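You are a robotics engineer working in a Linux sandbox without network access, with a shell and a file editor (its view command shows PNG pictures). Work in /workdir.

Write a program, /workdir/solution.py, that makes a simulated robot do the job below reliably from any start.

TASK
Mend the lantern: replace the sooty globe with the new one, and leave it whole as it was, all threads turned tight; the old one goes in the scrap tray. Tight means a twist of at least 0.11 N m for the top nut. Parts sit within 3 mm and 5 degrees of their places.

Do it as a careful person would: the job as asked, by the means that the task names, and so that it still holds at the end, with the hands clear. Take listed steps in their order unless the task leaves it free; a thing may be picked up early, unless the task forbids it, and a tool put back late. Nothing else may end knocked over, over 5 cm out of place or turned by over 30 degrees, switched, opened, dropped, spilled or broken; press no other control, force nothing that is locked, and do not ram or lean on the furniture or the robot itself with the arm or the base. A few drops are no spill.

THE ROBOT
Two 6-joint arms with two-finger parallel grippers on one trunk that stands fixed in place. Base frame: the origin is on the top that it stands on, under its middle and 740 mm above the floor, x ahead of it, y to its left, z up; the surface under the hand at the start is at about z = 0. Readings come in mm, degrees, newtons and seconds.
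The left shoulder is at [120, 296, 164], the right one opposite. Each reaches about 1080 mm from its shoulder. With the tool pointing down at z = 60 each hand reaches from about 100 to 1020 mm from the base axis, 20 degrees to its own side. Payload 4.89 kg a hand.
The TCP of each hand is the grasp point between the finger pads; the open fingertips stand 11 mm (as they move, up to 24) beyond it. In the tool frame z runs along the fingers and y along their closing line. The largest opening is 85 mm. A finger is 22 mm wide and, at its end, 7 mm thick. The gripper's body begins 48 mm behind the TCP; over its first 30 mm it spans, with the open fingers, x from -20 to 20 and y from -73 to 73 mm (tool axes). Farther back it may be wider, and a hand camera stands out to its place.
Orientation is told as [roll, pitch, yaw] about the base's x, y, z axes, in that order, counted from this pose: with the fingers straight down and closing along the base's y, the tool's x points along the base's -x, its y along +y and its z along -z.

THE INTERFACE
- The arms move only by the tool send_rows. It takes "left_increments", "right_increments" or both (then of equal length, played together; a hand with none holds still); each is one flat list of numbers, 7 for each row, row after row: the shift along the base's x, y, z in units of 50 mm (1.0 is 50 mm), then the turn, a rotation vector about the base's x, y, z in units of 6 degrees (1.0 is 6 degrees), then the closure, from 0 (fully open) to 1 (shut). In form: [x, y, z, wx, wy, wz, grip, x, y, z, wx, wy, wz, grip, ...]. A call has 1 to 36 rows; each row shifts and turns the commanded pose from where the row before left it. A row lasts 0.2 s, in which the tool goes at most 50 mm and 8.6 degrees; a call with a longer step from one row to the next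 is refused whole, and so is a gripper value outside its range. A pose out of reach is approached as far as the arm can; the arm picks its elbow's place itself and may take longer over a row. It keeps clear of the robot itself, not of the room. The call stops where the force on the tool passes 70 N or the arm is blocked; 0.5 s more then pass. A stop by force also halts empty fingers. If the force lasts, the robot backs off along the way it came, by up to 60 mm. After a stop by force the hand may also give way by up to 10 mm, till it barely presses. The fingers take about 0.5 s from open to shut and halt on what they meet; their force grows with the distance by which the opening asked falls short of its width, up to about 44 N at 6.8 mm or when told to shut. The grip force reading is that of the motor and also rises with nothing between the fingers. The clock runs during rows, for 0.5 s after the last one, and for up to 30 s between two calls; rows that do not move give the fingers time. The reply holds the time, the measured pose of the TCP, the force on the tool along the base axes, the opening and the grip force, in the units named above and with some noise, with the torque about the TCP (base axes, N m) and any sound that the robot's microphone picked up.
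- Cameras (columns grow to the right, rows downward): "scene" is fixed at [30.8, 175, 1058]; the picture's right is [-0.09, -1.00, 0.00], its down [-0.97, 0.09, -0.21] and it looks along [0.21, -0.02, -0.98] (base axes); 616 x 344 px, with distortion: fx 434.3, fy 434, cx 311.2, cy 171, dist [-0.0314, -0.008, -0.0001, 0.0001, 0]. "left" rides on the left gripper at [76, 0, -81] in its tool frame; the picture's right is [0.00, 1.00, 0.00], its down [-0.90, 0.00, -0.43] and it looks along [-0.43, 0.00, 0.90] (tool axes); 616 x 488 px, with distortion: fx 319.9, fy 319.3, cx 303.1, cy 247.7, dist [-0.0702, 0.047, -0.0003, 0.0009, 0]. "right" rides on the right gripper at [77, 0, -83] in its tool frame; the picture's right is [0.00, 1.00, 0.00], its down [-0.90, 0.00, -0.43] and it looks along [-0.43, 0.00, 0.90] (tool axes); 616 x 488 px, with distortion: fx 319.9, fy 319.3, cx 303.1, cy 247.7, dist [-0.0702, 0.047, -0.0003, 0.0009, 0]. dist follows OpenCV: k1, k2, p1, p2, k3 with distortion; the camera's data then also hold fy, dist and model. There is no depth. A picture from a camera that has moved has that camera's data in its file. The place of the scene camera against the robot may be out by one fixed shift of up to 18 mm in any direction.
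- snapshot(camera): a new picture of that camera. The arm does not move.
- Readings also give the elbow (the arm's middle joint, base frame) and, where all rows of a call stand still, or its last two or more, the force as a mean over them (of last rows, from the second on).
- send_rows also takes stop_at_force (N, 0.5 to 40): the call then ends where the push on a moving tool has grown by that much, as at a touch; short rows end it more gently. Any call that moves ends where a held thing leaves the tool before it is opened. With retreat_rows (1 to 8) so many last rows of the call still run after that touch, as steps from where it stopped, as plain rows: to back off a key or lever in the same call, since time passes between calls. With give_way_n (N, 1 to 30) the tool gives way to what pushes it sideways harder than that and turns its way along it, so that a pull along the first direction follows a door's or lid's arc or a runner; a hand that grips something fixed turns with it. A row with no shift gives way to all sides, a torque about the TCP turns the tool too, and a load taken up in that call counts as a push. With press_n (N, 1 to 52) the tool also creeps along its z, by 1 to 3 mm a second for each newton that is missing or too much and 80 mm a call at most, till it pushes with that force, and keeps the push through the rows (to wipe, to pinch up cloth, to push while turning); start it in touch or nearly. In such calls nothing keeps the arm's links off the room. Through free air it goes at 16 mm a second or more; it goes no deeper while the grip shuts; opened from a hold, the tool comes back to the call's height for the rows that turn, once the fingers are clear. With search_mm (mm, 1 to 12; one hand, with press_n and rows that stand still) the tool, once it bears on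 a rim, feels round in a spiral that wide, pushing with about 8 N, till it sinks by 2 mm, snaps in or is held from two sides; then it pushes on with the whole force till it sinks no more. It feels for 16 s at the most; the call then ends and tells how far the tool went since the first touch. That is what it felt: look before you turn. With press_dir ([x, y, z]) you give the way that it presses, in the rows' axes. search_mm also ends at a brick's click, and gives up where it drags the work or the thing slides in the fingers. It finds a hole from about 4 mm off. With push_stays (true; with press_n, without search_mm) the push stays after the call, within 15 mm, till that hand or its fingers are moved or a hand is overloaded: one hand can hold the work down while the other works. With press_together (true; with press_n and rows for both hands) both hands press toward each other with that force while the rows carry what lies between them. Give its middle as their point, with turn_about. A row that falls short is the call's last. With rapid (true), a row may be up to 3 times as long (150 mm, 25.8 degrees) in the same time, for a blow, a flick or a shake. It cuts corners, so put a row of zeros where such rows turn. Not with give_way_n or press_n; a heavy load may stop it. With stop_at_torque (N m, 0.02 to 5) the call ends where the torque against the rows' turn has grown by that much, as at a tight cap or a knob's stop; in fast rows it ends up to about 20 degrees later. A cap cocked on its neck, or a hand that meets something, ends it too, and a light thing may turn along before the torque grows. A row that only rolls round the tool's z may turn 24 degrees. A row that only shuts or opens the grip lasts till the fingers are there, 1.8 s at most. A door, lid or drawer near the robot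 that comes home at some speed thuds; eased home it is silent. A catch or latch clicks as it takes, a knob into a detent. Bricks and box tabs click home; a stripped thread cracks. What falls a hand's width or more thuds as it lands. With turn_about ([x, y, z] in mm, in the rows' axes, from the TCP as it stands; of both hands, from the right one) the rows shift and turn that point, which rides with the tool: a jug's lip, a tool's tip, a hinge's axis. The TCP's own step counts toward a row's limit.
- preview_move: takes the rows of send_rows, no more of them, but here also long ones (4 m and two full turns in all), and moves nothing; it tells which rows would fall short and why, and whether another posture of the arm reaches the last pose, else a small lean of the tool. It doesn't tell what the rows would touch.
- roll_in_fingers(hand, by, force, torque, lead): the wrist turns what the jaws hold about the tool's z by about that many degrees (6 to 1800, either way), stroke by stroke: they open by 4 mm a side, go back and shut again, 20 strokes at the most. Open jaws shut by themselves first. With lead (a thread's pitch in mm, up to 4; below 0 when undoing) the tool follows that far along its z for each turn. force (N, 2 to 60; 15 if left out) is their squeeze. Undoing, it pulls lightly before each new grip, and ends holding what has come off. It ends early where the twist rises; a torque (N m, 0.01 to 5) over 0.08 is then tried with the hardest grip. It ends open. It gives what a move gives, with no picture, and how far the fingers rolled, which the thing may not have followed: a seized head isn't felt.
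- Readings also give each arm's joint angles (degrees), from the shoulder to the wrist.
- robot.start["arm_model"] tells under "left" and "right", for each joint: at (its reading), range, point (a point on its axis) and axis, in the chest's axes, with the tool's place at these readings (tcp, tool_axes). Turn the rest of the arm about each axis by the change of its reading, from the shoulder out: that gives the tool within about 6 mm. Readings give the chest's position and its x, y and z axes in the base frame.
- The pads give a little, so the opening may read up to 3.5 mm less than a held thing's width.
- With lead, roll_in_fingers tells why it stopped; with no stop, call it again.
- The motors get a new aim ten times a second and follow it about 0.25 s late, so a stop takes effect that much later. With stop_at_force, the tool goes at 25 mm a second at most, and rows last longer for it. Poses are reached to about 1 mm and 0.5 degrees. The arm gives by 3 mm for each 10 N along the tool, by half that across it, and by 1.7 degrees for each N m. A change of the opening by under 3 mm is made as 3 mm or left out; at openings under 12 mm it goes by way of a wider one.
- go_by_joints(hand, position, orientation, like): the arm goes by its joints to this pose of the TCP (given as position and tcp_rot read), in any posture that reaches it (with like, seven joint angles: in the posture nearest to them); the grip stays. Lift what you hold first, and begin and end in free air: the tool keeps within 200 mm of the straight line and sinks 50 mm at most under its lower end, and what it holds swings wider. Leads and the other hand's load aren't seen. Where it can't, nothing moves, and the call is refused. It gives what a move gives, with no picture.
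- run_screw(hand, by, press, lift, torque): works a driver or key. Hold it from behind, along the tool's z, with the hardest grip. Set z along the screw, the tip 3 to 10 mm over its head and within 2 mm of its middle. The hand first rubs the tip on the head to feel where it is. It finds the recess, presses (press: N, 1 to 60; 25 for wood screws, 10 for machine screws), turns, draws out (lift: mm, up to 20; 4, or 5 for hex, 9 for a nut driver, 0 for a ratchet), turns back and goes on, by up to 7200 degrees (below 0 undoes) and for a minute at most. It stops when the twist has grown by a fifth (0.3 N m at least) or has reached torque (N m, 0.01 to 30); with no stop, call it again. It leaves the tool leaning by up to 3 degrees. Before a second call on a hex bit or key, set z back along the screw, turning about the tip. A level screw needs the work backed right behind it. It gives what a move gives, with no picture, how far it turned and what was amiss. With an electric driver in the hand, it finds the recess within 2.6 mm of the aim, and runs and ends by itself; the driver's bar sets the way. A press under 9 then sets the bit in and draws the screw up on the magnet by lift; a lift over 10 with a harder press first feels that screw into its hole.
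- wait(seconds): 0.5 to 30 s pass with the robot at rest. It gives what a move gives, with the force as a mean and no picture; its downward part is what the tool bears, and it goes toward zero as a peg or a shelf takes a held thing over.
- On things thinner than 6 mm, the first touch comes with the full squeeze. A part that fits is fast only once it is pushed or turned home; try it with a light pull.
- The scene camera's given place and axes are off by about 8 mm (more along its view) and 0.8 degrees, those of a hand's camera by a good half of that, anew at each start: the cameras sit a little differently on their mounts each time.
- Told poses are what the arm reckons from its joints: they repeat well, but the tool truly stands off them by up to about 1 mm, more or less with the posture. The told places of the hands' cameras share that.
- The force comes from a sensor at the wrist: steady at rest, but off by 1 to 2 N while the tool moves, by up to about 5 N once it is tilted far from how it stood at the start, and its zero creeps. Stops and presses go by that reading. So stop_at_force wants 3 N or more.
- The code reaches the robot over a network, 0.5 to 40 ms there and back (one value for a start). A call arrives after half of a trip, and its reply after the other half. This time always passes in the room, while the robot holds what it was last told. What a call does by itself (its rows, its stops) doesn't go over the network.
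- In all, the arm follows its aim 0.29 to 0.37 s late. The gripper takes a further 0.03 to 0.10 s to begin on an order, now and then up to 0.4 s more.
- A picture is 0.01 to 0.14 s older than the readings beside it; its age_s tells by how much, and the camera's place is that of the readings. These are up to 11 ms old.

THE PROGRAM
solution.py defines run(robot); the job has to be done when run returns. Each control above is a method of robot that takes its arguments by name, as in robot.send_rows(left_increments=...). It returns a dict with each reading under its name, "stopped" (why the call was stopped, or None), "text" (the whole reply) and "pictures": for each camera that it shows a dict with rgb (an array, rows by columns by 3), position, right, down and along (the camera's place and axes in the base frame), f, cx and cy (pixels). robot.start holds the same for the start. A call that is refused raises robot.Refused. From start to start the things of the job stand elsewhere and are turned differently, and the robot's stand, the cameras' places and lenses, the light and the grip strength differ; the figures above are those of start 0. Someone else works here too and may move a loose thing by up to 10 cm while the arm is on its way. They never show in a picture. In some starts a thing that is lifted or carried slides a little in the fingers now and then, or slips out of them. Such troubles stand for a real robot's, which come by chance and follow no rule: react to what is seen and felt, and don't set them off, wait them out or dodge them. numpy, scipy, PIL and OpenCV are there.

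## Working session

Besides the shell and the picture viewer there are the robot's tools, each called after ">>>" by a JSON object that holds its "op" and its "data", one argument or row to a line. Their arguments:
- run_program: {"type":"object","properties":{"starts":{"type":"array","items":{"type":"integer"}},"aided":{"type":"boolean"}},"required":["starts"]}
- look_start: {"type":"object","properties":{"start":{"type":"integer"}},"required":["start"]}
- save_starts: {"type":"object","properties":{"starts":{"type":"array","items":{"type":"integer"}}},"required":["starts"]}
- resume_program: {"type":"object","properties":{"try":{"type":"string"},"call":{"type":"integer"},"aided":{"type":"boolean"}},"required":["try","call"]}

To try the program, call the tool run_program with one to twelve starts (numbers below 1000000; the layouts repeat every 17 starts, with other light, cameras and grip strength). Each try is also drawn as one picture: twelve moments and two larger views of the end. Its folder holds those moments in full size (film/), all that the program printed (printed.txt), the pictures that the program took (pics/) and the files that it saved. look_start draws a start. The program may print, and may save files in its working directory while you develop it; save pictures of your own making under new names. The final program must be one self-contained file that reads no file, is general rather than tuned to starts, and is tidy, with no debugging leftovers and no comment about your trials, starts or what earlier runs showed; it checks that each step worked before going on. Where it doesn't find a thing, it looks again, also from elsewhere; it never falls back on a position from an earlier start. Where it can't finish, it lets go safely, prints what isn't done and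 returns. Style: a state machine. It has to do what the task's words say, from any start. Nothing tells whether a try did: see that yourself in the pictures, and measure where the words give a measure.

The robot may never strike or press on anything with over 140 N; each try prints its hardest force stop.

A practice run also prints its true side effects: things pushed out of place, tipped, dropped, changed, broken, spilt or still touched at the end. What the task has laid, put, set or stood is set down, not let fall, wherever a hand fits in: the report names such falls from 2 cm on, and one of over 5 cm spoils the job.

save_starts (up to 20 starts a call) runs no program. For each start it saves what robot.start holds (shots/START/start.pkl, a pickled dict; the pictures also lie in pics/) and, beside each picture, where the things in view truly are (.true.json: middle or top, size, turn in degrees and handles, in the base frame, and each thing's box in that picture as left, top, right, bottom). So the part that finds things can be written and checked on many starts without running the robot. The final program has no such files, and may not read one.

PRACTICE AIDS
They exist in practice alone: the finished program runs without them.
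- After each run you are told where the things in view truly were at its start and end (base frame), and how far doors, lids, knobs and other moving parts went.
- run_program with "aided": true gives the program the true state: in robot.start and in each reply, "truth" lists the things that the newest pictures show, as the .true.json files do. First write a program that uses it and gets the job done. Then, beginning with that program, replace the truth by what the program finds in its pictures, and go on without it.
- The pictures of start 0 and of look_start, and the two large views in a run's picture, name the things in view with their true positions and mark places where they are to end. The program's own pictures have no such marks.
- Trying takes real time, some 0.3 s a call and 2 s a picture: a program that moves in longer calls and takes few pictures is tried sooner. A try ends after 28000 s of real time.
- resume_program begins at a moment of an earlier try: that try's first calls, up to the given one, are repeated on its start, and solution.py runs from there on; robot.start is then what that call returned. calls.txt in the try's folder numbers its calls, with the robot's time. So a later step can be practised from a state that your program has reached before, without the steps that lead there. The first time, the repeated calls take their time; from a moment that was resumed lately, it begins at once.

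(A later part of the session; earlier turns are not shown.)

```bash
cd /workdir && cat src/70_job.py
```

```text
# ---------------------------------------------------------------------------------------------
# The job

class State(Enum):
    SURVEY = auto()
    SEEK = auto()
    PLAN = auto()
    UNSCREW = auto()
    TAKE = auto()
    PARK = auto()
    SCRAP = auto()
    SEAT = auto()
    THREAD = auto()
    RUN_DOWN = auto()
    TIGHTEN = auto()
    INSPECT = auto()
    RECOVER = auto()
    GIVE_UP = auto()
    DONE = auto()


SURVEYS = [  # rounds of looks: (arm, x, y, backward lean of the tool)
    [(1, 330, -300, 30), (0, 330, 140, 30), (0, 400, 380, 20), (1, 400, -60, 20)],
    [(1, 330, -200, 0), (0, 300, 220, 0), (0, 330, 470, 30), (1, 330, 20, 30)]]
HOVER = 245.0     # height of the TCP at which the open hand clears the lantern
PITCH = 1.0
TURNS = 6.0       # about so many take the nut from the hood to the rod's end
TIGHT = 0.2       # well over the 0.11 that is asked for
PULL = 3.5        # well under the lantern's weight
MOST_TROUBLES, MOST_STEPS = 14, 200
NUDGES = [reach * heading(angle + 30 * reach) for reach in (1.3, 2.6) for angle in range(0, 360, 60)]


class Job:
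    """The state machine.  The method named like a state does that step, checks it and names the next state.

    After SURVEY, PLAN calls for one step after another:
      the nut comes off (UNSCREW, PARK), then the hood (TAKE, PARK) and the sooty globe (TAKE, SCRAP);
      the new globe and the hood go on (TAKE, SEAT), then the nut (TAKE, THREAD, RUN_DOWN, TIGHTEN).
    INSPECT ends the job.  A step that fails leads to RECOVER and a new SURVEY, a part that has gone
    astray to SEEK, and too many failures to GIVE_UP.
    """

    def __init__(self, robot):
        self.robot = robot
        self.bench = Bench()
        self.arms = [Arm(robot, side, self.bench.headroom) for side in ("left", "right")]
        self.arm, self.part = self.arms[0], None
        self.turns_up = 0.0   # how far the nut is undone
        self.tight = False
        self.unsure = False   # something has gone wrong since the last survey
        self.troubles = 0

    def run(self):
        state = State.SURVEY
        for _ in range(MOST_STEPS):
            try:
                state = getattr(self, state.name.lower())()
            except (Trouble, self.robot.Refused) as trouble:
                print(f"{state.name.lower()}: {trouble}")
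                self.troubles += 1
                state = State.RECOVER if self.troubles <= MOST_TROUBLES else State.GIVE_UP
            if state is State.DONE:
                return
        self.give_up()

    # States

    def survey(self):
        """Look over the whole table and find everything that stands on it."""
        bench, views, first = self.bench, [], self.bench.bare is None
        for looks in SURVEYS:
            views += self.look_round(looks)
            missing = [thing for thing in bench.that_are(Where.TABLE)
                       if thing.axes is not None or not bench.search(thing, views)]
            tray_found = bench.search_tray(views)
            if bench.tank not in missing and (not first or tray_found and not missing):
                for part in missing:
                    part.where = Where.LOST
                if not bench.that_are(Where.LOST):
                    bench.map_table(views)
                self.unsure = False
                return State.PLAN
        raise Trouble("not found: " + (", ".join(thing.name for thing in missing) or "scrap tray"))

    def seek(self):
        """Find a part that has gone astray, on the rod or on the table, and how it has come to rest."""
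        bench = self.bench
        part = self.part = bench.that_are(Where.LOST)[0]
        last = part.place
        if apart(last, bench.tank.place) < 80 and self.find_at(part, bench.tank.place, Where.ROD):
            return State.PLAN
        if apart(last, bench.tank.place) >= 80 and self.find_at(part, last, Where.TABLE):
            return State.PLAN
        views, tried = [], []
        for looks in SURVEYS:
            views += self.look_round(looks)
            for place in bench.glimpses(part, views, WORK_AREA)[:3]:
                if all(apart(place, other) > 40 for other in tried):
                    tried.append(place)
                    if self.find_at(part, place, Where.TABLE):
                        return State.PLAN
        if self.find_at(part, bench.tank.place, Where.ROD):
            return State.PLAN
        part.place = last
        raise Trouble(f"the {part.name} is nowhere to be seen")

    def plan(self):
        """Choose what to do next."""
        bench, arm = self.bench, self.arm
        if arm.load:
            goal = bench.goal(self.part)
            if self.unsure or goal is None or arm.hold is not self.part.holds[0] or not self.stance(arm, goal):
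                return State.PARK
            return {bench.old: State.SCRAP, bench.nut: State.THREAD}.get(self.part, State.SEAT)
        if self.unsure:
            return State.SURVEY
        if bench.that_are(Where.LOST):
            return State.SEEK
        if not bench.undone():
            return State.INSPECT if self.tight else State.RUN_DOWN
        self.part = bench.next_part()
        return State.UNSCREW if self.part is bench.nut and self.part.where is Where.LANTERN else State.TAKE

    def unscrew(self):
        """Break the nut loose and turn it, stroke by stroke, until it lifts off."""
        arm, low, high = self.reach_for_nut(undoing=True)
        self.tight, free = False, arm.twist
        self.clasp(FIRM)
        if self.stroke(low + 80, 4, 0.5) or abs(arm.twist - free) > 0.12:
            raise Trouble("the nut does not come loose")
        while self.turns_up < TURNS + 4:
            self.regrip(low)
            stopped = self.stroke(high, 12, 0.1)
            if (stopped or self.turns_up > TURNS - 0.5) and not self.holds_fast():
                self.turns_up = TURNS
                self.lift()
                return State.PLAN
        self.turns_up = TURNS
        raise Trouble("the nut does not come off")

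    def take(self):
        """Pick the part up from wherever it is."""
        bench, part = self.bench, self.part
        grasp = self.choose_grasp(part)
        if grasp is None and part is bench.old and bench.in_tray(bench.body(part).middle(), 20):
            part.where = Where.TRAY
            return State.PLAN
        if grasp is None:
            raise Trouble(f"no hand can get at the {part.name}")
        self.close_in(grasp)
        self.clasp(SQUEEZE if self.arm.hold.width > 6 else FIRM)
        self.lift()
        return State.PLAN

    def park(self):
        """Stand the part on a bare spot, leaning the hand over if the part is held askew."""
        arm, bench, goal = self.arm, self.bench, self.bench.goal(self.part)
        relay = goal is not None and arm.hold is self.part.holds[0] and not self.stance(arm, goal)
        spots = bench.free_spots(self.part, self.arms if relay else [arm], self.arms)
        for lean in (80, 75, 70, 60, 50, 40, 0):
            for spot in spots:
                poses = [arm.pose_for(spot, arm.bearing(spot) + roll, lean) for roll in range(-150, 151, 30)]
                poses = [pose for pose in poses if self.over_ground(arm, pose, 0) > -1]
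                if not poses:
                    break
                pose = self.choose(arm, poses, least=15, prefer=arm.roll(arm.aim))
                if pose:
                    self.set_down(spot, pose.yaw, Where.TABLE, lean)
                    return State.PLAN
        raise Trouble(f"there is no room for the {self.part.name}")

    def scrap(self):
        """Stand the sooty globe in the middle of the tray."""
        arm, bench = self.arm, self.bench
        for _ in range(4):
            yaw = self.work_yaw(arm, bench.goal(self.part))
            arm.travel(arm.pose_for(at_height(bench.tray, TRAY_SIZE[2] + 15), yaw))
            if bench.sight_tray(self.look_past_load()) < 15:
                self.set_down(at_height(bench.tray, TRAY_FLOOR), yaw, Where.TRAY)
                return State.PLAN
        raise Trouble("the tray does not stay put")

    def seat(self):
        """Lower the new globe or the hood over the rod and onto its seat."""
        arm, part = self.arm, self.part
        self.line_up(self.work_yaw(arm, self.bench.goal(part), [self.bench.tank]))
        self.slide_down()
        self.release(Where.LANTERN)
        arm.go(arm.aim.at(HOVER))
        self.check_seated(part)
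        return State.PLAN

    def thread(self):
        """Start the nut on the rod."""
        arm, nut = self.arm, self.part
        low, high = self.sweep(arm, self.bench.goal(nut), [self.bench.tank])
        for nudge in (0.0, 1.5, -1.5):   # the fingers centre the nut only along their closing line
            self.line_up(high)
            arm.settle(arm.aim.moved(nudge * arm.aim.axes()[:, 0]))
            self.turns_up = TURNS
            if arm.feel(arm.aim.moved((nut.seat - arm.carried().foot[2]) * UP), 1.0):
                self.stroke(low, 12, 0.08)
                if self.holds_fast():
                    self.release(Where.LANTERN)
                    arm.go(arm.aim.at(HOVER))
                    return State.RUN_DOWN
            self.draw_clear()
        raise Trouble("the nut does not catch the thread")

    def run_down(self):
        """Turn the nut, stroke by stroke, until it meets the hood."""
        arm, low, high = self.reach_for_nut(undoing=False)
        self.clasp(SQUEEZE)
        jams = 0
        while self.turns_up > -4 and jams < 2:
            near_end = self.turns_up - (high - low) / 360 < 0.7
            stopped = self.stroke(low, 6 if near_end else 12, 0.08)
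            if stopped and self.turns_up < 1.5:
                self.turns_up = 0.0
                arm.let_go()
                arm.go(arm.aim.at(HOVER))
                return State.TIGHTEN
            jams = jams + 1 if stopped else 0
            self.regrip(high)
        print("run_down: the nut does not run as it should")
        self.troubles += 1
        self.turns_up = TURNS - 1
        arm.let_go()
        arm.go(arm.aim.at(HOVER))
        return State.UNSCREW

    def tighten(self):
        """Turn the nut on slowly, with a firm grip, till the twist is enough."""
        arm, low, high = self.reach_for_nut(undoing=False)
        free = arm.twist
        self.clasp(FIRM)
        for yaw in np.arange(high - 60, low, -60):
            self.tight = "torque" in self.stroke(yaw, 2, max(TIGHT - (arm.twist - free), 0.05))
            if self.tight:
                break
        arm.let_go()
        arm.go(arm.aim.at(HOVER))
        if not self.tight:
            raise Trouble("the nut is not tight yet")
        return State.INSPECT

    def inspect(self):
        """See that the lantern is whole and the sooty globe in the tray, and take the hands away."""
        bench = self.bench
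        arm = self.arm_over(bench.tank.place, HOVER)
        self.overlook(bench.tank.place)
        arm.go(Pose(at_height(bench.tank.place, HOVER), arm.aim.yaw))
        for part in (bench.hood, bench.nut):
            self.check_seated(part)
        self.arm_over(bench.tray, CRUISE)
        view = self.overlook(bench.tray)
        bench.sight_tray(view)
        bench.sight(bench.old, view)
        if not bench.in_tray(bench.body(bench.old).middle(), 20):
            bench.old.where = Where.LOST
            raise Trouble("the sooty globe is not in the tray")
        for arm in self.arms:
            arm.travel(arm.home)
        print("The lantern is mended.")
        return State.DONE

    def recover(self):
        """Get the hand clear after a step that went wrong; it keeps what it still holds."""
        arm = self.arm
        self.unsure = True
        if arm.load and arm.has_hold():
            self.draw_clear()
            return State.PLAN
        if arm.load:
            self.lose(arm.carried().spot())
        arm.let_go()
        if length(arm.aim.lean) > 35:
            arm.move(arm.aim.backed(55))
        arm.rise()
        arm.grip(OPEN)
        return State.PLAN

    def give_up(self):
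        """Stand down whatever is held, take the hands away and say what is left to do."""
        steps = [self.recover] + ([self.park] if self.arm.load else [])
        for step in steps + [self.arm.let_go] + [lambda arm=arm: arm.travel(arm.home) for arm in self.arms]:
            try:
                step()
            except (Trouble, self.robot.Refused) as trouble:
                print(f"give_up: {trouble}")
        undone = [f"the {part.name} is not in its place" for part in self.bench.undone()]
        undone += [] if self.tight else ["the top nut is not known to be tight"]
        print("Not done: " + "; ".join(undone or ["the last check"]) + ".")
        return State.DONE

    # Planning

    def use(self, arm):
        """Clear the way for this arm."""
        for other in self.arms:
            if other is not arm:
                other.travel(other.home)
        self.arm = arm
        return arm

    def choose(self, arm, poses, but=(), least=-np.inf, prefer=0.0, gap=OPEN, costs=0.0):
        """Of the poses that the arm reaches, the one with most room round the hand; None if there is none."""
        rooms = np.array([min(self.bench.clearance(arm.balls(pose, gap), but), 40.0) for pose in poses])
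        costs = costs - rooms + [0.01 * abs(arm.roll(pose) - prefer) for pose in poses]
        tried = []
        for index in np.argsort(costs):
            if rooms[index] >= least and all(poses[index].angle_to(other) > 40 for other in tried):
                if arm.can_reach(poses[index]):
                    note("choose", poses[index].yaw, poses[index].lean, "room", rooms[index])
                    return poses[index]
                tried.append(poses[index])
        return None

    def stance(self, arm, place, but=()):
        """The best pose with the tool straight down and the TCP at this place; None if it is out of reach."""
        poses = [Pose(place, arm.bearing(place) + roll) for roll in range(-150, 151, 15)]
        return self.choose(arm, poses, but, prefer=arm.roll(arm.aim) if arm.load else 0.0)

    def work_yaw(self, arm, place, but=()):
        pose = self.stance(arm, place, but)
        if pose is None:
            raise Trouble(f"the {arm.side} hand cannot get there")
        return pose.yaw

    def arm_over(self, place, z):
        """Put to use an arm that gets to this height over the place."""
        for arm in self.arms:
            if self.stance(self.use(arm), at_height(place, z)):
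                return arm
        raise Trouble("no hand can get there")

    def sweep(self, arm, place, but):
        """The widest range of yaws through which the hand can roll at this place."""
        poses = {roll: Pose(place, arm.bearing(place) + roll) for roll in range(-150, 151, 30)}
        clear = {roll: self.bench.clearance(arm.balls(pose), but) > 5 for roll, pose in poses.items()}
        for width in (300, 240, 180, 120):
            for low in sorted(range(-150, 151 - width, 30), key=lambda low: abs(low + width / 2)):
< truncated lines 344-389 >
...)
            pose = Pose(np.array([x, y, 400.0]), 0.0, np.array([0.0, lean, 0.0]))
            if arm.can_reach(pose):
                arm.travel(pose)
                views.append(arm.look())
        return views

    def vantage(self, place, z):
        """The point at height z over the place, or beside it where the mast or the arm's base is too near."""
        for centre, least in ((MAST[1], 190), (self.arm.base, 235)):
            offset = at_height(place, 0) - at_height(centre, 0)
            place = place + unit(offset) * max(least - length(offset), 0)
        return at_height(place, z)

    def overlook(self, place, yaw=None, z=CRUISE):
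        """A view from straight over the place."""
        arm, place = self.arm, self.vantage(place, z)
        over = Pose(place, self.work_yaw(arm, place) if yaw is None else yaw)
        ahead = over.moved(55 * heading(over.yaw))
        arm.travel(ahead if arm.can_reach(ahead) else over)
        arm.grip(OPEN)
        return arm.look()

    def look_past_load(self):
        """See how the part sits in the fingers; the view that is given back is blind to it."""
        arm = self.arm
        view = arm.look()
        doubt = [0.2, 0.2, 5.0, 0.15, 0.15] if arm.hold is NUT_HOLDS[0] else [1.0, 1.0, 5.0, 1.0, 1.0]
        known = arm.carried()
        fits = [fit(replace(known, foot=known.foot - slide * UP), [view], np.array(doubt), (20, 14, 9, 5, 3, 2))
                for slide in (0, 8, 16)]
        body = max(fits, key=lambda body: body.support - 0.005 * length(body.foot - known.foot))
        if body.support > LIKELY:
            arm.carry(body)
        view = view.without([arm.carried()])
        self.bench.glance(view, self.part)
        return view

    def find_at(self, part, place, where):
        """Look closely whether the lost part is about this place; tell whether it is."""
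        bench = self.bench
        if not any(self.stance(self.use(arm), self.vantage(place, z)) for z in (100, CRUISE) for arm in self.arms):
            return False
        self.calibrate(bench.tank)
        view = self.overlook(place)
        part.where = where
        try:
            places = [place] if where is Where.ROD else bench.glimpses(part, [view], area_round(place, 160))[:2]
            self.examine(part, view, [guess for place in places for guess in bench.guesses(part, place)])
        except Trouble:
            part.where = Where.LOST
        return part.where is where

    def calibrate(self, *things):
        """Have the arm learn how its camera sits, if it has not yet, by the first thing in its reach."""
        arm = self.arm
        for thing in things:
            if not arm.calibrated and self.stance(arm, at_height(thing.place, HOVER)):
                view, known = self.overlook(thing.place, z=400), self.bench.body(thing)
                found = candidates(view, known.stack, area_round(thing.place, 200)) if thing.axes is None else []
                self.examine(thing, view, [known] + [replace(known, foot=place) for place, _ in found])

    def examine(self, thing, view, guesses):
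        """Settle which guess at the thing is right, by views all round it.

        The first time that an arm does so, it also learns how its camera truly sits on the hand.
        """
        arm, bench = self.arm, self.bench
        views = [bench.alone(thing, view)]
        starts = try_guesses(guesses, views[0])
        if not starts:
            raise Trouble(f"the {thing.name} is not there")
        views += [bench.alone(thing, view) for view in self.circle(thing, starts[0])]
        results = []
        for start in starts[:6]:
            if arm.calibrated:
                body = fit(start, views, resting(start), (12, 9, 6, 4, 3, 2, 2))
                propped = fit(start, views, ANY_WAY, (9, 6, 4, 3, 2, 2))
                propped.support -= 0.0 if thing.where is Where.ROD else 0.08
                body = max(body, propped, key=lambda body: body.support)
            else:
                arm.mount[:] = 0
                body = fit(start, views[:1], resting(start), (12, 9, 6, 4, 2), True)
                body = fit(body, views, resting(start), (20, 15, 12, 8, 5, 3, 2, 2), True)
            if thing is bench.nut and wrong_way_up(body, views):
                body.support /= 2
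            results.append((body, arm.mount.copy()))
        body, arm.mount[:] = max(results, key=lambda result: result[0].support)
        singles = [fit(body, [view], spans=(3, 2)) for view in views]
        astray = any(single.support > LIKELY and apart(single.foot, body.foot) > 1.5 for single in singles)
        if astray or body.support < (0.45 if thing.where is Where.ROD else 0.55):
            arm.mount *= arm.calibrated
            raise Trouble(f"the views of the {thing.name} do not agree")
        arm.calibrated = True
        thing.place, thing.axes = body.foot, body.axes if body.tilt() > 4 else None
        if thing.axes is None:
            thing.place = at_height(body.middle(), body.foot[2])
        note("EXAMINED", thing.name, thing.where, body.middle(), body.tilt(), body.axes[:, 2], body.support, arm.mount)

    def circle(self, thing, body):
        """Three views from close over the body, with the hand turned a different way for each."""
        arm, but = self.arm, self.bench.together(thing)
        for z in (HOVER if self.bench.tank in but else body.top() + 90, HOVER, CRUISE):
            place = self.vantage(body.middle(), z)
            try:
                low, high = self.sweep(arm, place, but)
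            except Trouble:
                continue
            middle, spread, views = (low + high) / 2, min((high - low) / 2, 120), []
            arm.travel(Pose(place, middle))
            for yaw in (middle, middle + spread, middle - spread):
                arm.go(Pose(place, yaw), angle=22)
                views.append(arm.look())
            return views
        raise Trouble(f"there is no room to look round the {thing.name}")

    def check_seated(self, part):
        view = self.arm.look()
        self.bench.sight(self.bench.tank, view)
        seat = self.bench.body(part)
        body = fit(seat, [view], np.full(5, 3.0))
        top = body.foot + part.shape.height * body.axes[:, 2]
        note("seated", part.name, top - seat.foot - part.shape.height * UP, body.tilt(), body.support)
        if body.support < LIKELY or apart(top, seat.foot) > 3 or abs(top[2] - seat.top()) > 4 or body.tilt() > 5:
            self.part = part
            self.lose(seat.foot)
            raise Trouble(f"the {part.name} does not sit as it should")

    # Handling

    def lose(self, place):
        self.part.where, self.part.place, self.arm.load = Where.LOST, place, None
        self.tight = self.tight and self.part is self.bench.old

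    def close_in(self, grasp):
        """Bring the open fingers round the part, looking again at each stage."""
        arm, bench, part = self.arm, self.bench, self.part
        thing, foot = bench.bearer(part), bench.body(part).foot
        self.calibrate(bench.tank, thing)
        top = max(bench.body(other).top() for other in bench.together(part) if other.where is not Where.LANTERN)
        lead = (top + 14 - grasp.position[2]) / -grasp.axes()[2, 2] + fingertip(arm.hold.opening())
        for _ in range(5):
            if apart(arm.aim.position, bench.body(part).middle()) > 15 or arm.aim.position[2] > top + 100:
                view = self.overlook(bench.body(part).middle(), grasp.yaw)
                bench.glance(view, thing)
                if bench.sight(thing, view) > 25:
                    continue
            grasp, foot = grasp.moved(bench.body(part).foot - foot), bench.body(part).foot
            if bench.clearance(arm.balls(grasp, arm.hold.opening()), bench.together(part)) < -5:
                raise Trouble(f"there is no room round the {part.name} any more")
            close = apart(arm.aim.position, grasp.backed(lead).position) < 15 and length(grasp.lean) < 1
            (arm.go if close else arm.travel)(grasp.backed(lead))
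            if bench.sight(thing, arm.look()) > 4:
                continue
            grasp, foot = grasp.moved(bench.body(part).foot - foot), bench.body(part).foot
            arm.asked_gap = arm.hold.opening()
            arm.go(grasp.backed(lead))
            if not arm.feel(grasp, 4.0) and (arm.hold.way or bench.sight(thing, arm.look()) < 2):
                arm.settle(grasp.moved(bench.body(part).foot - foot))
                return
            arm.asked_gap = OPEN if arm.hold.way == 0 else arm.asked_gap
            arm.go(grasp.backed(lead))
        raise Trouble(f"the fingers do not get round the {part.name}")

    def clasp(self, squeeze):
        self.arm.grip(self.arm.hold.width - squeeze)
        if not self.arm.has_hold():
            self.lose(self.bench.body(self.part).spot())
            raise Trouble(f"the fingers have missed the {self.part.name}")

    def lift(self):
        """Draw the part up till it is clear of whatever it stood on."""
        arm, part, start = self.arm, self.part, self.arm.aim
        body, where = self.bench.body(part), part.where
        if where is Where.LANTERN:
            body.foot[2] = arm.pose.position[2] - part.grip()
        arm.carry(body)
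        part.where = Where.HAND
        try:
            self.draw_clear()
        except Trouble:
            if arm.has_hold():
                arm.feel(start, 4.0)
                arm.load, part.where = None, where
                if part is self.bench.nut and where is Where.ROD:
                    part.where, self.turns_up = Where.LANTERN, min(self.turns_up, TURNS - 1)
            raise
        self.look_past_load()

    def draw_clear(self):
        arm, body = self.arm, self.arm.carried()
        threaded = apart(body.middle(), self.bench.tank.place) < 45 and body.bottom() > 70
        rise = ROD_TOP + 5 - body.bottom() if threaded else 12
        if rise > 0 and arm.feel(arm.aim.moved(rise * UP), 4.0, force=4.5):
            raise Trouble(f"the {self.part.name} does not come free")

    def release(self, where):
        self.part.place, self.part.axes, self.part.where = self.arm.carried().foot, None, where
        self.arm.let_go()

    def set_down(self, spot, yaw, where, lean=90.0):
        """Lower the part onto the spot, let it go and see that it stands."""
        arm, part = self.arm, self.part
        if where is Where.TABLE:
            arm.travel(arm.pose_for(spot + 27 * UP, yaw, lean))
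            self.look_past_load()
        arm.go(arm.pose_for(spot + 12 * UP, yaw, lean), step=10)
        met = arm.feel(arm.aim.moved(-30 * UP), 1.5)
        body = arm.carried()
        if met and body.bottom() > spot[2] + 8 and arm.hold.way == 0:
            self.bench.bare[self.bench.chart.distances(spot) < 30] = False
            raise Trouble(f"the {part.name} does not find its footing")
        self.release(where)
        if self.unsure or arm.hold is not part.holds[0] or not met:
            self.lose(spot)
        arm.go(arm.aim.backed(55), step=10 if part.where is Where.LOST else 40)
        if part.where is where:
            part.place[2] = spot[2]
            self.bench.sight(part, arm.look())

    def line_up(self, yaw):
        """Hold the part upright just over the end of the rod."""
        arm, tank = self.arm, self.bench.tank
        arm.travel(arm.pose_for(at_height(tank.place, ROD_TOP + 12), yaw))
        for _ in range(5):
            shift = self.bench.sight(tank, self.look_past_load())
            if shift > 15:
                arm.travel(arm.pose_for(at_height(tank.place, ROD_TOP + 12), yaw))
                continue
            arm.settle(arm.pose_for(at_height(tank.place, ROD_TOP + 6), yaw))
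            if shift < 1.5:
                return
        raise Trouble("the lantern does not stay put")

    def slide_down(self):
        """Lower the part to its seat, trying a little to each side where it catches."""
        arm, line, seat = self.arm, self.arm.aim, self.part.seat
        for attempt, nudge in enumerate([0] * 3 + NUDGES):
            seated = arm.aim.moved((seat - arm.carried().foot[2]) * UP)
            met = self.part is self.bench.new and arm.aim.distance_to(seated) > 20 and arm.feel(seated.backed(12), 5.0)
            met = met or arm.feel(seated.backed(-6), 1.5)
            note("slide", self.part.name, met, arm.carried().foot[2] - seat, arm.force)
            if met and arm.carried().foot[2] < seat + 3:
                return
            push = arm.force
            arm.move(arm.aim.moved(4 * UP))
            push = at_height(push - arm.force, 0)
            if attempt == 0:
                self.look_past_load()
            if attempt < 3:
                nudge = arm.aim.position - line.position + unit(push) * min(2 * length(push), 1.2)
            arm.move(line.moved(nudge).at(arm.aim.position[2]))
        if self.part is self.bench.hood:   # the globe under it may be at fault
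            self.bench.new.where, self.bench.new.place = Where.LOST, self.bench.tank.place
        raise Trouble(f"the {self.part.name} does not go down to its seat")

    # Turning the nut

    def nut_grasp(self, yaw):
        nut = self.bench.nut
        z = nut.seat + PITCH * np.clip(self.turns_up, 0, TURNS) + nut.grip()
        return Pose(at_height(self.bench.tank.place, z), yaw)

    def reach_for_nut(self, undoing):
        """Get the fingers round the nut, ready for a stroke; tell the arm and its range of yaws."""
        self.part, place = self.bench.nut, self.nut_grasp(0).position
        arm = self.arm_over(place, place[2])
        arm.hold = self.part.holds[0]
        low, high = self.sweep(arm, place, [self.bench.tank])
        self.close_in(self.nut_grasp(low if undoing else high))
        return arm, low, high

    def stroke(self, yaw, pace, twist):
        """Turn the nut till the hand is at this yaw or the twist has grown by so much; tell what stopped it.

        The hand presses lightly and gives way to the sides, so that the lantern stays flat on the table.
        """
        arm, start = self.arm, self.arm.aim.yaw
        stopped = arm.move(replace(arm.aim, yaw=yaw), angle=pace, press_n=4, give_way_n=2, stop_at_torque=twist)
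        self.turns_up += (arm.aim.yaw - start) / 360
        return stopped

    def holds_fast(self):
        """Whether the thread holds the nut against a light pull, over and above the push that is let off."""
        arm, start = self.arm, self.arm.aim
        fast = arm.feel(start.moved(7 * UP), 0.5, force=length(arm.force) + PULL) or arm.force[2] < -PULL - 2
        if fast:
            arm.move(arm.aim.at(start.position[2]))
        return fast

    def regrip(self, yaw):
        """Let the nut go, roll the hand back and take the nut again."""
        arm = self.arm
        arm.grip(60.0)
        arm.go(replace(arm.aim, yaw=yaw), self.nut_grasp(yaw), angle=22)
        self.clasp(SQUEEZE)


def run(robot):
    Job(robot).run()
```

```bash
cd /workdir && sed -n 338,395p src/70_job.py; cat exp_check.py; cat yawstat.py; cat lg.py; cat src/90_dev.py
```

```text
    def sweep(self, arm, place, but):
        """The widest range of yaws through which the hand can roll at this place."""
        poses = {roll: Pose(place, arm.bearing(place) + roll) for roll in range(-150, 151, 30)}
        clear = {roll: self.bench.clearance(arm.balls(pose), but) > 5 for roll, pose in poses.items()}
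        for width in (300, 240, 180, 120):
            for low in sorted(range(-150, 151 - width, 30), key=lambda low: abs(low + width / 2)):
                ends = poses[low], poses[low + width]
                if all(clear[roll] for roll in range(low, low + width + 1, 30)) and arm.can_reach(*ends):
                    return ends[0].yaw, ends[1].yaw
        raise Trouble(f"the {arm.side} hand has no room to turn")

    @staticmethod
    def over_ground(arm, pose, ground):
        """How far the hand, open or shut on its part, stays over a level surface."""
        balls = np.vstack([arm.balls(pose, gap) for gap in (arm.hold.width, arm.hold.opening())])
        return float((balls[:, 2] - balls[:, 3]).min() - ground)

    def choose_grasp(self, part):
        """Put to use an arm and a hold for the part, best one that gets it to its goal; tell the pose."""
        goal, able = self.bench.goal(part), None
        for hold in part.holds:
            for arm in self.arms:
                pose = self.grasp_pose(arm, hold, part)
                if pose and (goal is None or hold.way or self.stance(arm, goal, [self.bench.tank])):
                    return pose
                able = able or (arm if pose else None)
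            if able:
                return self.grasp_pose(able, hold, part)
        return None

    def grasp_pose(self, arm, hold, part):
        body, poses, costs = self.bench.body(part), [], []
        arm.hold = hold
        for position, axes in hold.frames(body):
            pose = Pose.of(position, axes, arm.bearing(position))
            if axes[2, 2] < -0.5 and abs(arm.roll(pose)) < 168:
                lack = max(1.5 - self.over_ground(arm, pose, body.bottom()), 0)
                if lack < 4:
                    poses.append(pose.moved(lack * UP))
                    camera_below = axes[:, 0] @ body.axes[:, 2] < -0.2   # once the part is stood up
                    costs.append(length(pose.lean) / 2 + 5 * lack + 40 * camera_below)
        if not poses:
            return None
        prefer = 150.0 if part is self.bench.nut and hold.way == 0 else 0.0
        return self.choose(self.use(arm), poses, self.bench.together(part), 0, prefer, hold.opening(), np.array(costs))

    # Looking

    def look_round(self, looks):
        views = []
        for index, x, y, lean in looks:
            arm = self.use(self.arms[index])
            pose = Pose(np.array([x, y, 400.0]), 0.0, np.array([0.0, lean, 0.0]))
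            if arm.can_reach(pose):
                arm.travel(pose)
                views.append(arm.look())
        return views



class Checked(Job):
    """After the job: how far the nut still goes to its hard stop (under 14 degrees is tight)."""
    def truth(self):
        r = self.robot.snapshot(camera=self.arm.side)
        g = lambda n: [t for t in r["truth"] if n in t["name"]][0]
        return g("nut")["yaw"] - g("tank")["yaw"]
    def inspect(self):
        r = super().inspect()
        arm, low, high = self.reach_for_nut(undoing=False)
        a = self.truth(); self.clasp(FIRM); top = 0
        for i in range(10):
            arm.move(arm.aim.moved(yaw=-4), angle=2); top = max(top, arm.twist)
            if top > 0.3: break
        _print("LEFT", (a - self.truth() + 180) % 360 - 180, "peak", top, "grip", arm.squeeze)
        arm.let_go(); arm.go(arm.aim.at(HOVER))
        return r
Job = Checked
import sys,glob,re
for pat in sys.argv[1:]:
  for d in sorted(glob.glob(f'runs/{pat}*')):
    seq=[]
    for l in open(d+'/log.txt'):
        m=re.search(r'^\d+ (\w+)\S* SNAP.* tank\[[^]]*\]y(-?\d+)',l)
        if m:
            y=int(m[2])
            if not seq or abs((y-seq[-1][1]+180)%360-180)>=2: seq.append((m[1],y))
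    print(d[5:],' '.join(f"{a[:5]}{(y-seq[0][1]+180)%360-180:+d}" for a,y in seq[1:]))
import sys,re,glob
d=sorted(glob.glob(f'/workdir/runs/{sys.argv[1]}*'))[0]; a=int(sys.argv[2]) if len(sys.argv)>2 else 0; b=int(sys.argv[3]) if len(sys.argv)>3 else 10**6
n=0; seen={}
for l in open(d+'/log.txt'):
    l=l.rstrip()
    m=re.match(r'(\d+) ',l)
    if m: n=int(m[1])
    if ' SNAP ' in l:
        h,t=l.split(' SNAP '); items=re.findall(r'(\w+)(\[[^]]*\]y-?\d+t\d+)',t)
        ch=[k+v.replace('.0','').replace(' ','') for k,v in items if seen.get(k)!=v]; seen.update(items)
        l=h.split()[0]+' '+h.split()[1].split('/')[0]+'..'+h.split('/')[-2][-9:]+' SNAP '+' '.join(ch)
    if not a<=n<=b: continue
    if '* fit' in l:
        s=float(l.split('sup ')[1].split()[0])
        if s<0.3 and 'd [' in l and 'look_past' not in l: continue
        l=l.replace('lean [0. 0.] ','').replace('      * fit','  *')
    l=re.sub(r'stopped in row (\d+).*?: the (\w+ \w+).*',r'STOP \1 \2',l)
    l=l.replace('/move ',' ').replace('stop_at_force','saf').replace('stop_at_torque','sat').replace("'",'').replace(', ',',').replace('/travel/go','/tr')
    l=re.sub(r'^(\d+) [\d.]+ (\w+)/(?:\w+/)+(\w+/\w+) ',r'\1 \2../\3 ',l)
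    l=re.sub(r' +',' ',l)
    print(l[:int(sys.argv[4]) if len(sys.argv)>4 else 170])


# ---- development only ----
import pickle as _pickle, sys as _sys, time as _time, traceback as _tb
np.set_printoptions(precision=2, suppress=True, linewidth=200)
_LOG, _TXT = [], []
def note(*a):
    _TXT.append("      * " + " ".join(f"{x:.2f}" if isinstance(x, float) else str(x) for x in a))
_print = print
def print(*a):
    note("PRINT", *a); _print(*a)
class _Spy:
    def __init__(s, r):
        s._r, s.start, s.Refused = r, r.start, r.Refused
        _LOG.append(("start", {}, s._slim(r.start)))
    def _slim(s, r):
        r = dict(r); r["pictures"] = {k: {a: b for a, b in p.items() if a != "rgb"} for k, p in (r.get("pictures") or {}).items()}
        return r
    def __getattr__(s, name):
        def call(**k):
            f, who = _sys._getframe(1), []
            while f and f.f_code.co_name != "run":
                if not f.f_code.co_name.startswith("<"): who.append(f.f_code.co_name)
                f = f.f_back
            try: r = getattr(s._r, name)(**k)
            except s.Refused as e:
                _LOG.append((name, k, str(e))); note("REFUSED", name, e); raise
            _LOG.append((name, k, s._slim(r)))
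            who = "/".join(who[::-1]); n = len(_LOG) - 1
            h = k.get("camera") or ("left" if "left_increments" in k else "right")
            if name == "send_rows":
                g = {a: b for a, b in k.items() if "incr" not in a}
                _TXT.append(f"{n} {r['time']} {who} {h[0]} x{len(k[h+'_increments'])//7} {g or ''} {r[h+'_position']} {r[h+'_tcp_rot']} F{r[h+'_force']} T{r[h+'_ft_torque'][2]} g{r[h+'_finger_gap']}/{r[h+'_finger_force']} " + (str(r["stopped"])[:150] if r["stopped"] else "") + " ".join(l for l in r["text"].split("\n") if "sound" in l or "heard" in l))
            elif name == "snapshot":
                _TXT.append(f"{n} {who} SNAP {h} " + " ".join(f"{t['name'].split()[-1] if 'globe' not in t['name'] else t['name'][:3]}{[round(v,1) for v in t['centre']]}y{t['yaw']:.0f}t{t['tilt']}" for t in r.get("truth") or [] if "centre" in t and "leaf" not in t["name"]))
            elif "short" in r["text"]:
                _TXT.append(f"{n} {who} PREVIEW {r['text'][:200]}")
            return r
        return call
MOST_TROUBLES = 6
_fit = fit
def fit(body, views, *a, **k):
    b = _fit(body, views, *a, **k); who = _sys._getframe(1)
    who = who.f_back.f_code.co_name if who.f_code.co_name.startswith("<") else who.f_code.co_name
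    up = _sys._getframe(1); names = []
    while up and len(names) < 4: names.append(up.f_code.co_name); up = up.f_back
    if "try_guesses" in names[:2] or "search" in names[:2] or ("glance" in names and apart(b.foot, body.foot) < 8) or (b.support < 0.3 and ("glance" in names or who == "examine")): return b
    note("fit", who, f"v{len(views)}", len(body.stack), int(body.stack[0][0].radius), b.foot, "d", b.foot - body.foot, "lean", swing(UP, b.axes[:, 2])[:2], "sup", b.support, *(["mount", views[0].mount] if a[2:] and a[2] else []))
    return b
def run(robot):
    t = _time.time()
    try: Job(_Spy(robot)).run()
    except Exception:
        note(_tb.format_exc()); raise
    finally:
        open("log.txt", "w").write("\n".join(_TXT) + "\n"); _pickle.dump(_LOG, open("log.pkl", "wb"))
        _print(len(_LOG), "calls", round(_time.time() - t), "s")
```

```bash
cd /workdir && python yawstat.py 041; ls runs | tail -12
```

```text
041_start34 unscr+4 run_d+2
041_start44 unscr+3
041_start49 unscr+2 inspe-28
041_start51 unscr+2 inspe-6
041_start52 inspe-10
041_start59 unscr+2 inspe-1
041_start64 unscr+2 inspe+0 inspe-8
041_start77 unscr+2 inspe+0
041_start78 inspe-26
041_start79 
039_start59
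040_start59
041_start34
041_start44
041_start49
041_start51
041_start52
041_start59
041_start64
041_start77
041_start78
041_start79
```

```bash
cd /workdir && for s in 77 49 52 59 64 44 34 51 78; do echo "== $s $(grep LEFT runs/041_start$s/printed.txt)"; grep -E "^[0-9]+ [0-9.]+ (tighten/(clasp|stroke|let_go)|inspect/move)" runs/041_start$s/log.txt | sed -E 's/\{.*stop_at_torque.: ([0-9.]{1,5})[0-9]*\}/sat\1/; s/stopped in row ([0-9]+).*/STOP \1/; s/\/move//; s/\[[^]]*\] (\[[^]]*\]) F/\1 F/' | cut -c1-140 | head -8; done
```

```text
== 77 LEFT 7.0 peak 0.28 grip 24.1
265 481.7 tighten/clasp/grip l x2  [0.0, -0.1, 111.5] F[-2.2, -1.8, 0.6] T0.0 g24.8/19.5 
266 486.1 tighten/stroke l x32 sat0.210 [0.0, 0.1, 92.6] F[-0.1, -1.0, 0.4] T-0.15 g24.5/19.0 STOP 11
267 487.6 tighten/let_go/grip l x2  [0.1, 0.1, 92.9] F[-0.2, -1.1, 0.4] T0.0 g85.2/0.0 
298 519.2 inspect l x4  [0.1, -0.1, 108.1] F[-0.1, -0.3, 0.5] T0.14 g25.2/20.1 
299 520.7 inspect l x4  [0.0, -0.1, 104.1] F[0.0, -0.9, 0.2] T0.1 g25.2/19.0 
300 522.9 inspect l x4  [0.0, -0.1, 100.0] F[0.6, -0.8, 0.5] T0.02 g24.8/23.4 
301 524.4 inspect l x4  [0.0, -0.1, 96.2] F[-0.2, 0.2, 1.1] T0.08 g24.8/23.1 
302 525.9 inspect l x4  [0.0, 0.0, 92.2] F[-0.9, -0.5, 1.2] T0.2 g24.5/22.8 
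== 49 LEFT 7.0 peak 0.2 grip 25.5
278 491.9 tighten/clasp/grip l x2  [-0.1, -0.2, 99.2] F[-2.7, 0.0, 0.5] T0.05 g24.8/21.7 
279 493.4 tighten/stroke l x32 sat0.14 [-0.1, -0.2, 95.1] F[-0.7, 0.6, 0.5] T-0.01 g24.8/22.0 STOP 4
280 494.9 tighten/let_go/grip l x2  [-0.1, -0.2, 95.2] F[-0.4, 0.4, 0.1] T0.0 g84.8/0.0 
312 525.7 inspect l x4  [0.0, -0.1, 95.6] F[-0.5, 0.2, -0.1] T0.18 g24.4/25.8 
313 527.1 inspect l x4  [0.0, -0.1, 91.6] F[-0.7, 0.8, 0.5] T0.2 g24.4/25.6 
314 529.4 inspect l x4  [0.1, -0.1, 87.6] F[-0.7, 1.1, -0.2] T0.14 g24.4/25.8 
315 530.9 inspect l x4  [0.0, 0.0, 83.7] F[-0.3, 0.2, 0.0] T0.18 g24.4/25.5 
316 532.3 inspect l x4  [0.1, 0.0, 79.7] F[-0.8, 0.7, 0.2] T0.18 g24.8/25.1 
== 52 LEFT 3.0 peak 0.21 grip 27.1
266 471.6 tighten/clasp/grip l x2  [0.1, 0.1, 98.0] F[-2.5, -0.7, 0.3] T-0.01 g25.1/24.6 
267 477.0 tighten/stroke l x32 sat0.210 [-0.2, 0.1, 70.8] F[0.2, 0.0, 0.7] T-0.06 g24.8/22.7 STOP 15
268 478.4 tighten/let_go/grip l x2  [-0.2, 0.1, 70.8] F[0.0, 0.6, 0.2] T-0.01 g84.8/0.2 
299 508.4 inspect l x4  [-0.2, -0.1, 94.1] F[2.6, 0.6, 0.4] T0.03 g24.8/22.5 
300 510.8 inspect l x4  [-0.1, 0.1, 90.6] F[-0.2, 0.2, -0.1] T0.11 g24.8/22.7 
301 512.2 inspect l x4  [0.0, 0.1, 86.6] F[-0.2, 0.1, -0.1] T0.15 g24.8/22.7 
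302 513.7 inspect l x4  [0.0, 0.1, 82.4] F[0.1, 0.0, -0.6] T0.14 g25.1/21.9 
303 515.1 inspect l x4  [0.0, 0.1, 78.2] F[-0.3, 0.0, -0.5] T0.12 g25.1/22.9 
== 59 LEFT 5.0 peak 0.24 grip 18.2
293 524.2 tighten/clasp/grip l x2  [-0.1, 0.0, 108.3] F[3.6, 1.0, 0.6] T0.01 g25.2/18.2 
294 530.9 tighten/stroke l x32 sat0.2 [0.1, -0.1, 74.7] F[1.2, -0.3, 0.7] T-0.16 g24.5/22.1 STOP 18
295 532.4 tighten/let_go/grip l x2  [0.2, -0.1, 75.2] F[0.9, -0.3, 0.4] T0.0 g85.3/0.1 
326 561.3 inspect l x4  [0.1, 0.1, 105.3] F[0.0, -1.8, 0.3] T0.08 g24.5/18.3 
327 562.7 inspect l x4  [0.1, 0.2, 101.5] F[1.2, -0.5, 0.7] T0.18 g24.5/18.3 
328 564.2 inspect l x4  [0.1, 0.2, 97.6] F[1.4, -0.8, 1.0] T0.24 g24.5/18.0 
329 565.6 inspect l x4  [0.1, 0.2, 93.5] F[0.8, -0.8, 0.5] T0.2 g24.8/18.6 
330 567.0 inspect l x4  [0.1, 0.2, 89.4] F[1.3, -0.4, 0.9] T0.13 g25.2/19.6 
== 64 LEFT 10.0 peak 0.28 grip 32.5
266 468.7 tighten/clasp/grip l x2  [0.0, 0.2, 120.3] F[-2.4, -2.1, 1.3] T-0.01 g24.8/27.0 
267 472.1 tighten/stroke l x32 sat0.210 [0.2, 0.2, 103.1] F[-0.8, 0.5, 1.5] T-0.15 g24.5/32.9 STOP 10
268 473.5 tighten/let_go/grip l x2  [0.1, 0.2, 103.4] F[0.1, -0.4, 1.3] T0.01 g85.2/0.1 
300 503.6 inspect l x4  [-0.2, 0.1, 116.4] F[2.2, -2.1, 1.0] T0.05 g25.2/33.3 
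301 504.9 inspect l x4  [0.0, 0.1, 112.4] F[-2.4, -0.3, 1.5] T0.13 g25.2/33.2 
302 506.3 inspect l x4  [-0.1, 0.1, 108.6] F[-0.6, -0.4, 1.2] T0.15 g25.2/33.5 
303 507.7 inspect l x4  [-0.1, 0.2, 104.7] F[-0.2, -0.8, 1.0] T0.12 g25.2/32.9 
304 509.1 inspect l x4  [0.0, 0.2, 100.5] F[0.0, -1.2, 1.0] T0.07 g24.8/32.7 
== 44 LEFT 12.0 peak 0.28 grip 23.7
299 517.4 tighten/clasp/grip l x2  [0.0, 0.0, 86.7] F[0.1, -0.5, 1.4] T0.03 g24.8/18.8 
300 520.1 tighten/stroke l x32 sat0.17 [0.0, 0.0, 78.4] F[0.2, -0.3, 0.8] T-0.04 g24.8/18.9 STOP 5
301 521.5 tighten/let_go/grip l x2  [0.0, 0.0, 78.4] F[-0.4, 0.0, 0.0] T0.02 g85.2/0.1 
333 553.2 inspect l x4  [0.0, 0.0, 82.9] F[-0.5, -0.2, 0.7] T0.19 g24.4/23.3 
334 554.6 inspect l x4  [0.0, 0.0, 79.3] F[-1.1, -0.2, 1.1] T0.2 g24.4/23.3 
335 556.1 inspect l x4  [0.0, 0.0, 75.3] F[-0.3, -0.9, 0.5] T0.27 g24.4/23.7 
336 557.5 inspect l x4  [0.0, 0.0, 71.5] F[-1.1, -0.1, 0.7] T0.28 g24.8/23.9 
337 559.0 inspect l x4  [0.1, 0.0, 67.4] F[-0.6, -0.5, 1.2] T0.25 g24.8/23.7 
== 34 LEFT 7.0 peak 0.33 grip 33.2
271 488.3 tighten/clasp/grip l x2  [0.0, 0.1, 109.0] F[-1.9, -0.3, 0.4] T0.04 g24.8/33.6 
272 491.3 tighten/stroke l x32 sat0.19 [0.2, 0.0, 100.0] F[-0.7, -0.2, 0.9] T0.01 g24.8/32.6 STOP 6
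273 492.8 tighten/let_go/grip l x2  [0.2, 0.0, 100.0] F[0.3, -0.5, 0.1] T0.02 g85.1/0.0 
304 525.4 inspect l x4  [-0.1, 0.1, 105.3] F[-0.2, -0.2, 0.9] T0.15 g24.5/32.8 
305 526.9 inspect l x4  [-0.1, 0.1, 101.7] F[-0.5, -0.6, 0.2] T0.26 g24.5/32.5 
306 528.4 inspect l x4  [0.0, 0.2, 97.8] F[-0.6, -0.2, 0.3] T0.3 g24.5/33.0 
307 529.9 inspect l x4  [0.0, 0.2, 93.8] F[0.0, -1.1, 0.4] T0.33 g24.8/33.2 
== 51 LEFT 12.0 peak 0.32 grip 39.9
258 470.6 tighten/clasp/grip l x2  [0.1, -0.1, 108.9] F[-3.0, -0.5, 0.9] T0.01 g24.7/41.8 
259 473.7 tighten/stroke l x32 sat0.2 [0.2, 0.1, 97.5] F[0.0, -0.3, 0.7] T-0.15 g24.4/41.3 STOP 7
260 475.2 tighten/let_go/grip l x2  [0.2, 0.1, 98.0] F[0.2, -0.5, 0.4] T0.02 g85.3/0.2 
291 506.2 inspect l x4  [0.0, 0.1, 106.1] F[0.0, -0.5, 0.5] T0.18 g25.2/42.3 
292 507.6 inspect l x4  [-0.1, 0.1, 102.1] F[0.0, -0.1, 0.1] T0.16 g25.2/42.1 
293 509.1 inspect l x4  [-0.1, 0.1, 97.8] F[0.2, -0.1, 0.4] T0.09 g24.7/40.9 
294 510.5 inspect l x4  [-0.1, 0.1, 93.8] F[0.1, -0.7, 0.3] T0.21 g24.4/40.2 
295 512.0 inspect l x4  [-0.1, 0.1, 89.9] F[0.5, -0.3, 0.3] T0.22 g24.4/40.0 
== 78 LEFT 2.0 peak 0.19 grip 34.9
266 467.9 tighten/clasp/grip l x2  [0.0, 0.0, 87.0] F[-2.8, 0.2, -0.4] T0.01 g25.1/30.0 
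267 472.0 tighten/stroke l x32 sat0.2 [-0.1, -0.1, 70.2] F[-0.4, 0.4, 0.5] T-0.1 g24.8/30.3 STOP 10
268 473.4 tighten/let_go/grip l x2  [-0.1, -0.1, 70.6] F[-0.6, 0.1, 0.0] T0.0 g85.3/0.0 
299 502.3 inspect l x4  [0.0, 0.1, 83.8] F[-1.6, 1.9, 0.4] T0.04 g24.8/28.4 
300 503.7 inspect l x4  [0.2, 0.0, 79.9] F[-2.7, 1.5, 0.1] T0.02 g24.8/35.0 
301 505.1 inspect l x4  [0.2, -0.1, 76.0] F[-0.1, 3.1, -0.2] T0.03 g24.3/34.4 
302 506.5 inspect l x4  [0.1, 0.2, 71.9] F[-1.6, -2.5, -0.1] T0.04 g24.3/34.6 
303 508.7 inspect l x4  [0.1, 0.1, 68.1] F[-0.8, 0.9, -0.1] T0.1 g24.3/34.4 
```

```bash
cd /workdir && grep -n "PRINT" runs/041_start79/log.txt | head; python lg.py 041_start79 | grep -n -B25 -m1 "PRINT" | cut -c1-220
```

```text
87:      * PRINT park: there is no room for the top nut
88:      * PRINT park: there is no room for the top nut
89:      * PRINT park: there is no room for the top nut
90:      * PRINT park: there is no room for the top nut
91:      * PRINT park: there is no room for the top nut
92:      * PRINT park: there is no room for the top nut
93:      * PRINT park: there is no room for the top nut
94:      * PRINT give_up: there is no room for the top nut
98:      * PRINT Not done: the sooty globe is not in its place; the new globe is not in its place; the top nut is not in its place; the top nut is not known to be tight.
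62-50 86.6 unscrew/regrip/go l x16 [273.1,1.6,211.1] [0.1,-0.1,163.1] F[-0.5,-0.3,0.1] T-0.02 g60.1/0.1
63-51 unscrew../clasp/grip l x2 [272.9,1.5,211.3] [0.3,0.0,163.1] F[1.0,-3.2,0.1] T-0.01 g25.2/17.2
64-52 94.8 unscrew/stroke l x27 {press_n: 4,give_way_n: 2,sat: 0.1} [273.3,1.3,211.6] [0.0,-0.2,103.3] F[0.0,-0.6,2.2] T-0.03 g25.2/17.4
65-53 96.0 unscrew/regrip/grip l x2 [273.3,1.3,210.4] [0.0,-0.2,103.3] F[0.5,0.0,-0.1] T0.0 g60.1/0.0
66-54 99.9 unscrew/regrip/go l x16 [272.9,1.6,212.2] [-0.2,0.3,163.7] F[0.5,-0.7,0.1] T-0.01 g60.1/0.2
67-55 unscrew../clasp/grip l x2 [272.9,1.2,212.3] [-0.1,0.2,163.7] F[0.4,-0.7,-0.1] T0.0 g25.2/17.3
68-56 107.7 unscrew/stroke l x27 {press_n: 4,give_way_n: 2,sat: 0.1} [273.2,1.5,212.6] [-0.1,0.0,103.6] F[-0.7,-0.3,3.0] T-0.04 g25.2/17.3
69-57 108.9 unscrew/regrip/grip l x2 [273.3,1.5,211.8] [-0.1,0.0,103.6] F[0.3,-0.3,0.0] T-0.02 g60.1/0.1
70-58 112.7 unscrew/regrip/go l x16 [273.0,1.5,213.5] [0.1,0.2,163.5] F[0.0,-0.7,0.0] T-0.02 g60.1/0.0
71-59 unscrew../clasp/grip l x2 [273.0,1.3,213.6] [0.1,0.3,163.5] F[0.6,-0.8,0.4] T0.01 g25.2/17.4
72-60 122.0 unscrew/stroke l x27 {press_n: 4,give_way_n: 2,sat: 0.1} [273.5,1.5,214.1] [0.1,0.3,103.6] F[-0.7,0.3,5.5] T-0.04 g25.2/17.5
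73-61 123.6 unscrew/regrip/grip l x2 [273.5,1.5,214.1] [0.1,0.3,103.6] F[0.0,-0.3,-0.4] T-0.02 g60.1/0.1
74-62 127.4 unscrew/regrip/go l x16 [272.5,1.1,213.6] [0.2,-0.2,163.4] F[0.1,-0.4,-0.1] T-0.01 g60.1/0.0
75-63 unscrew../clasp/grip l x2 [272.8,1.2,213.8] [-0.2,-0.4,163.4] F[0.0,-0.5,-0.1] T0.01 g25.2/17.7
76-64 135.5 unscrew/stroke l x27 {press_n: 4,give_way_n: 2,sat: 0.1} [273.1,1.9,213.9] [0.1,-0.3,103.4] F[-0.2,0.3,3.0] T-0.03 g24.8/17.0
77-65 136.7 unscrew/regrip/grip l x2 [273.2,1.8,213.1] [0.1,-0.3,103.5] F[-0.1,-0.2,-0.2] T-0.01 g60.1/0.1
78-66 140.5 unscrew/regrip/go l x16 [273.5,0.7,214.9] [-0.1,0.1,163.4] F[0.2,-0.4,0.2] T-0.02 g60.1/0.1
79-67 unscrew../clasp/grip l x2 [273.6,0.9,215.0] [-0.1,0.1,163.5] F[0.1,-0.4,-0.4] T0.0 g25.2/17.2
80-68 148.3 unscrew/stroke l x27 {press_n: 4,give_way_n: 2,sat: 0.1} [273.7,1.0,215.9] [-0.1,0.4,103.6] F[0.3,0.2,5.4] T-0.02 g25.2/17.6
81-69 152.2 unscrew/holds_fast/feel l x16 {saf: 8.912023651093923} [273.4,1.5,221.9] [-0.1,0.4,103.6] F[0.2,-0.5,-0.5] T-0.02 g25.2/17.6
82-70 unscrew../draw_clear/feel l x3 {saf: 4.5} [273.4,1.3,225.2] [-0.1,0.4,103.6] F[0.4,-0.6,-0.7] T-0.02 g25.2/17.4
83-71 unscrew..past_load SNAP tank[273,2,97]y-154t0 hood[273,2,165]y-154t0 nut[273,2,210]y-130t0
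84- * look_past_load v1 1 12 [273.18 1.18 202.08] d [0.12 0.06 3.88] lean [-0.01 0.01] sup 0.69
85- * look_past_load v1 1 12 [273.17 1.19 202.06] d [ 0.11 0.07 11.86] lean [-0.01 0.01] sup 0.67
86- * look_past_load v1 1 12 [273.03 1.14 187.22] d [-0.03 0.02 5.02] lean [-0.01 -0.01] sup 0.16
87: * PRINT park: there is no room for the top nut
```

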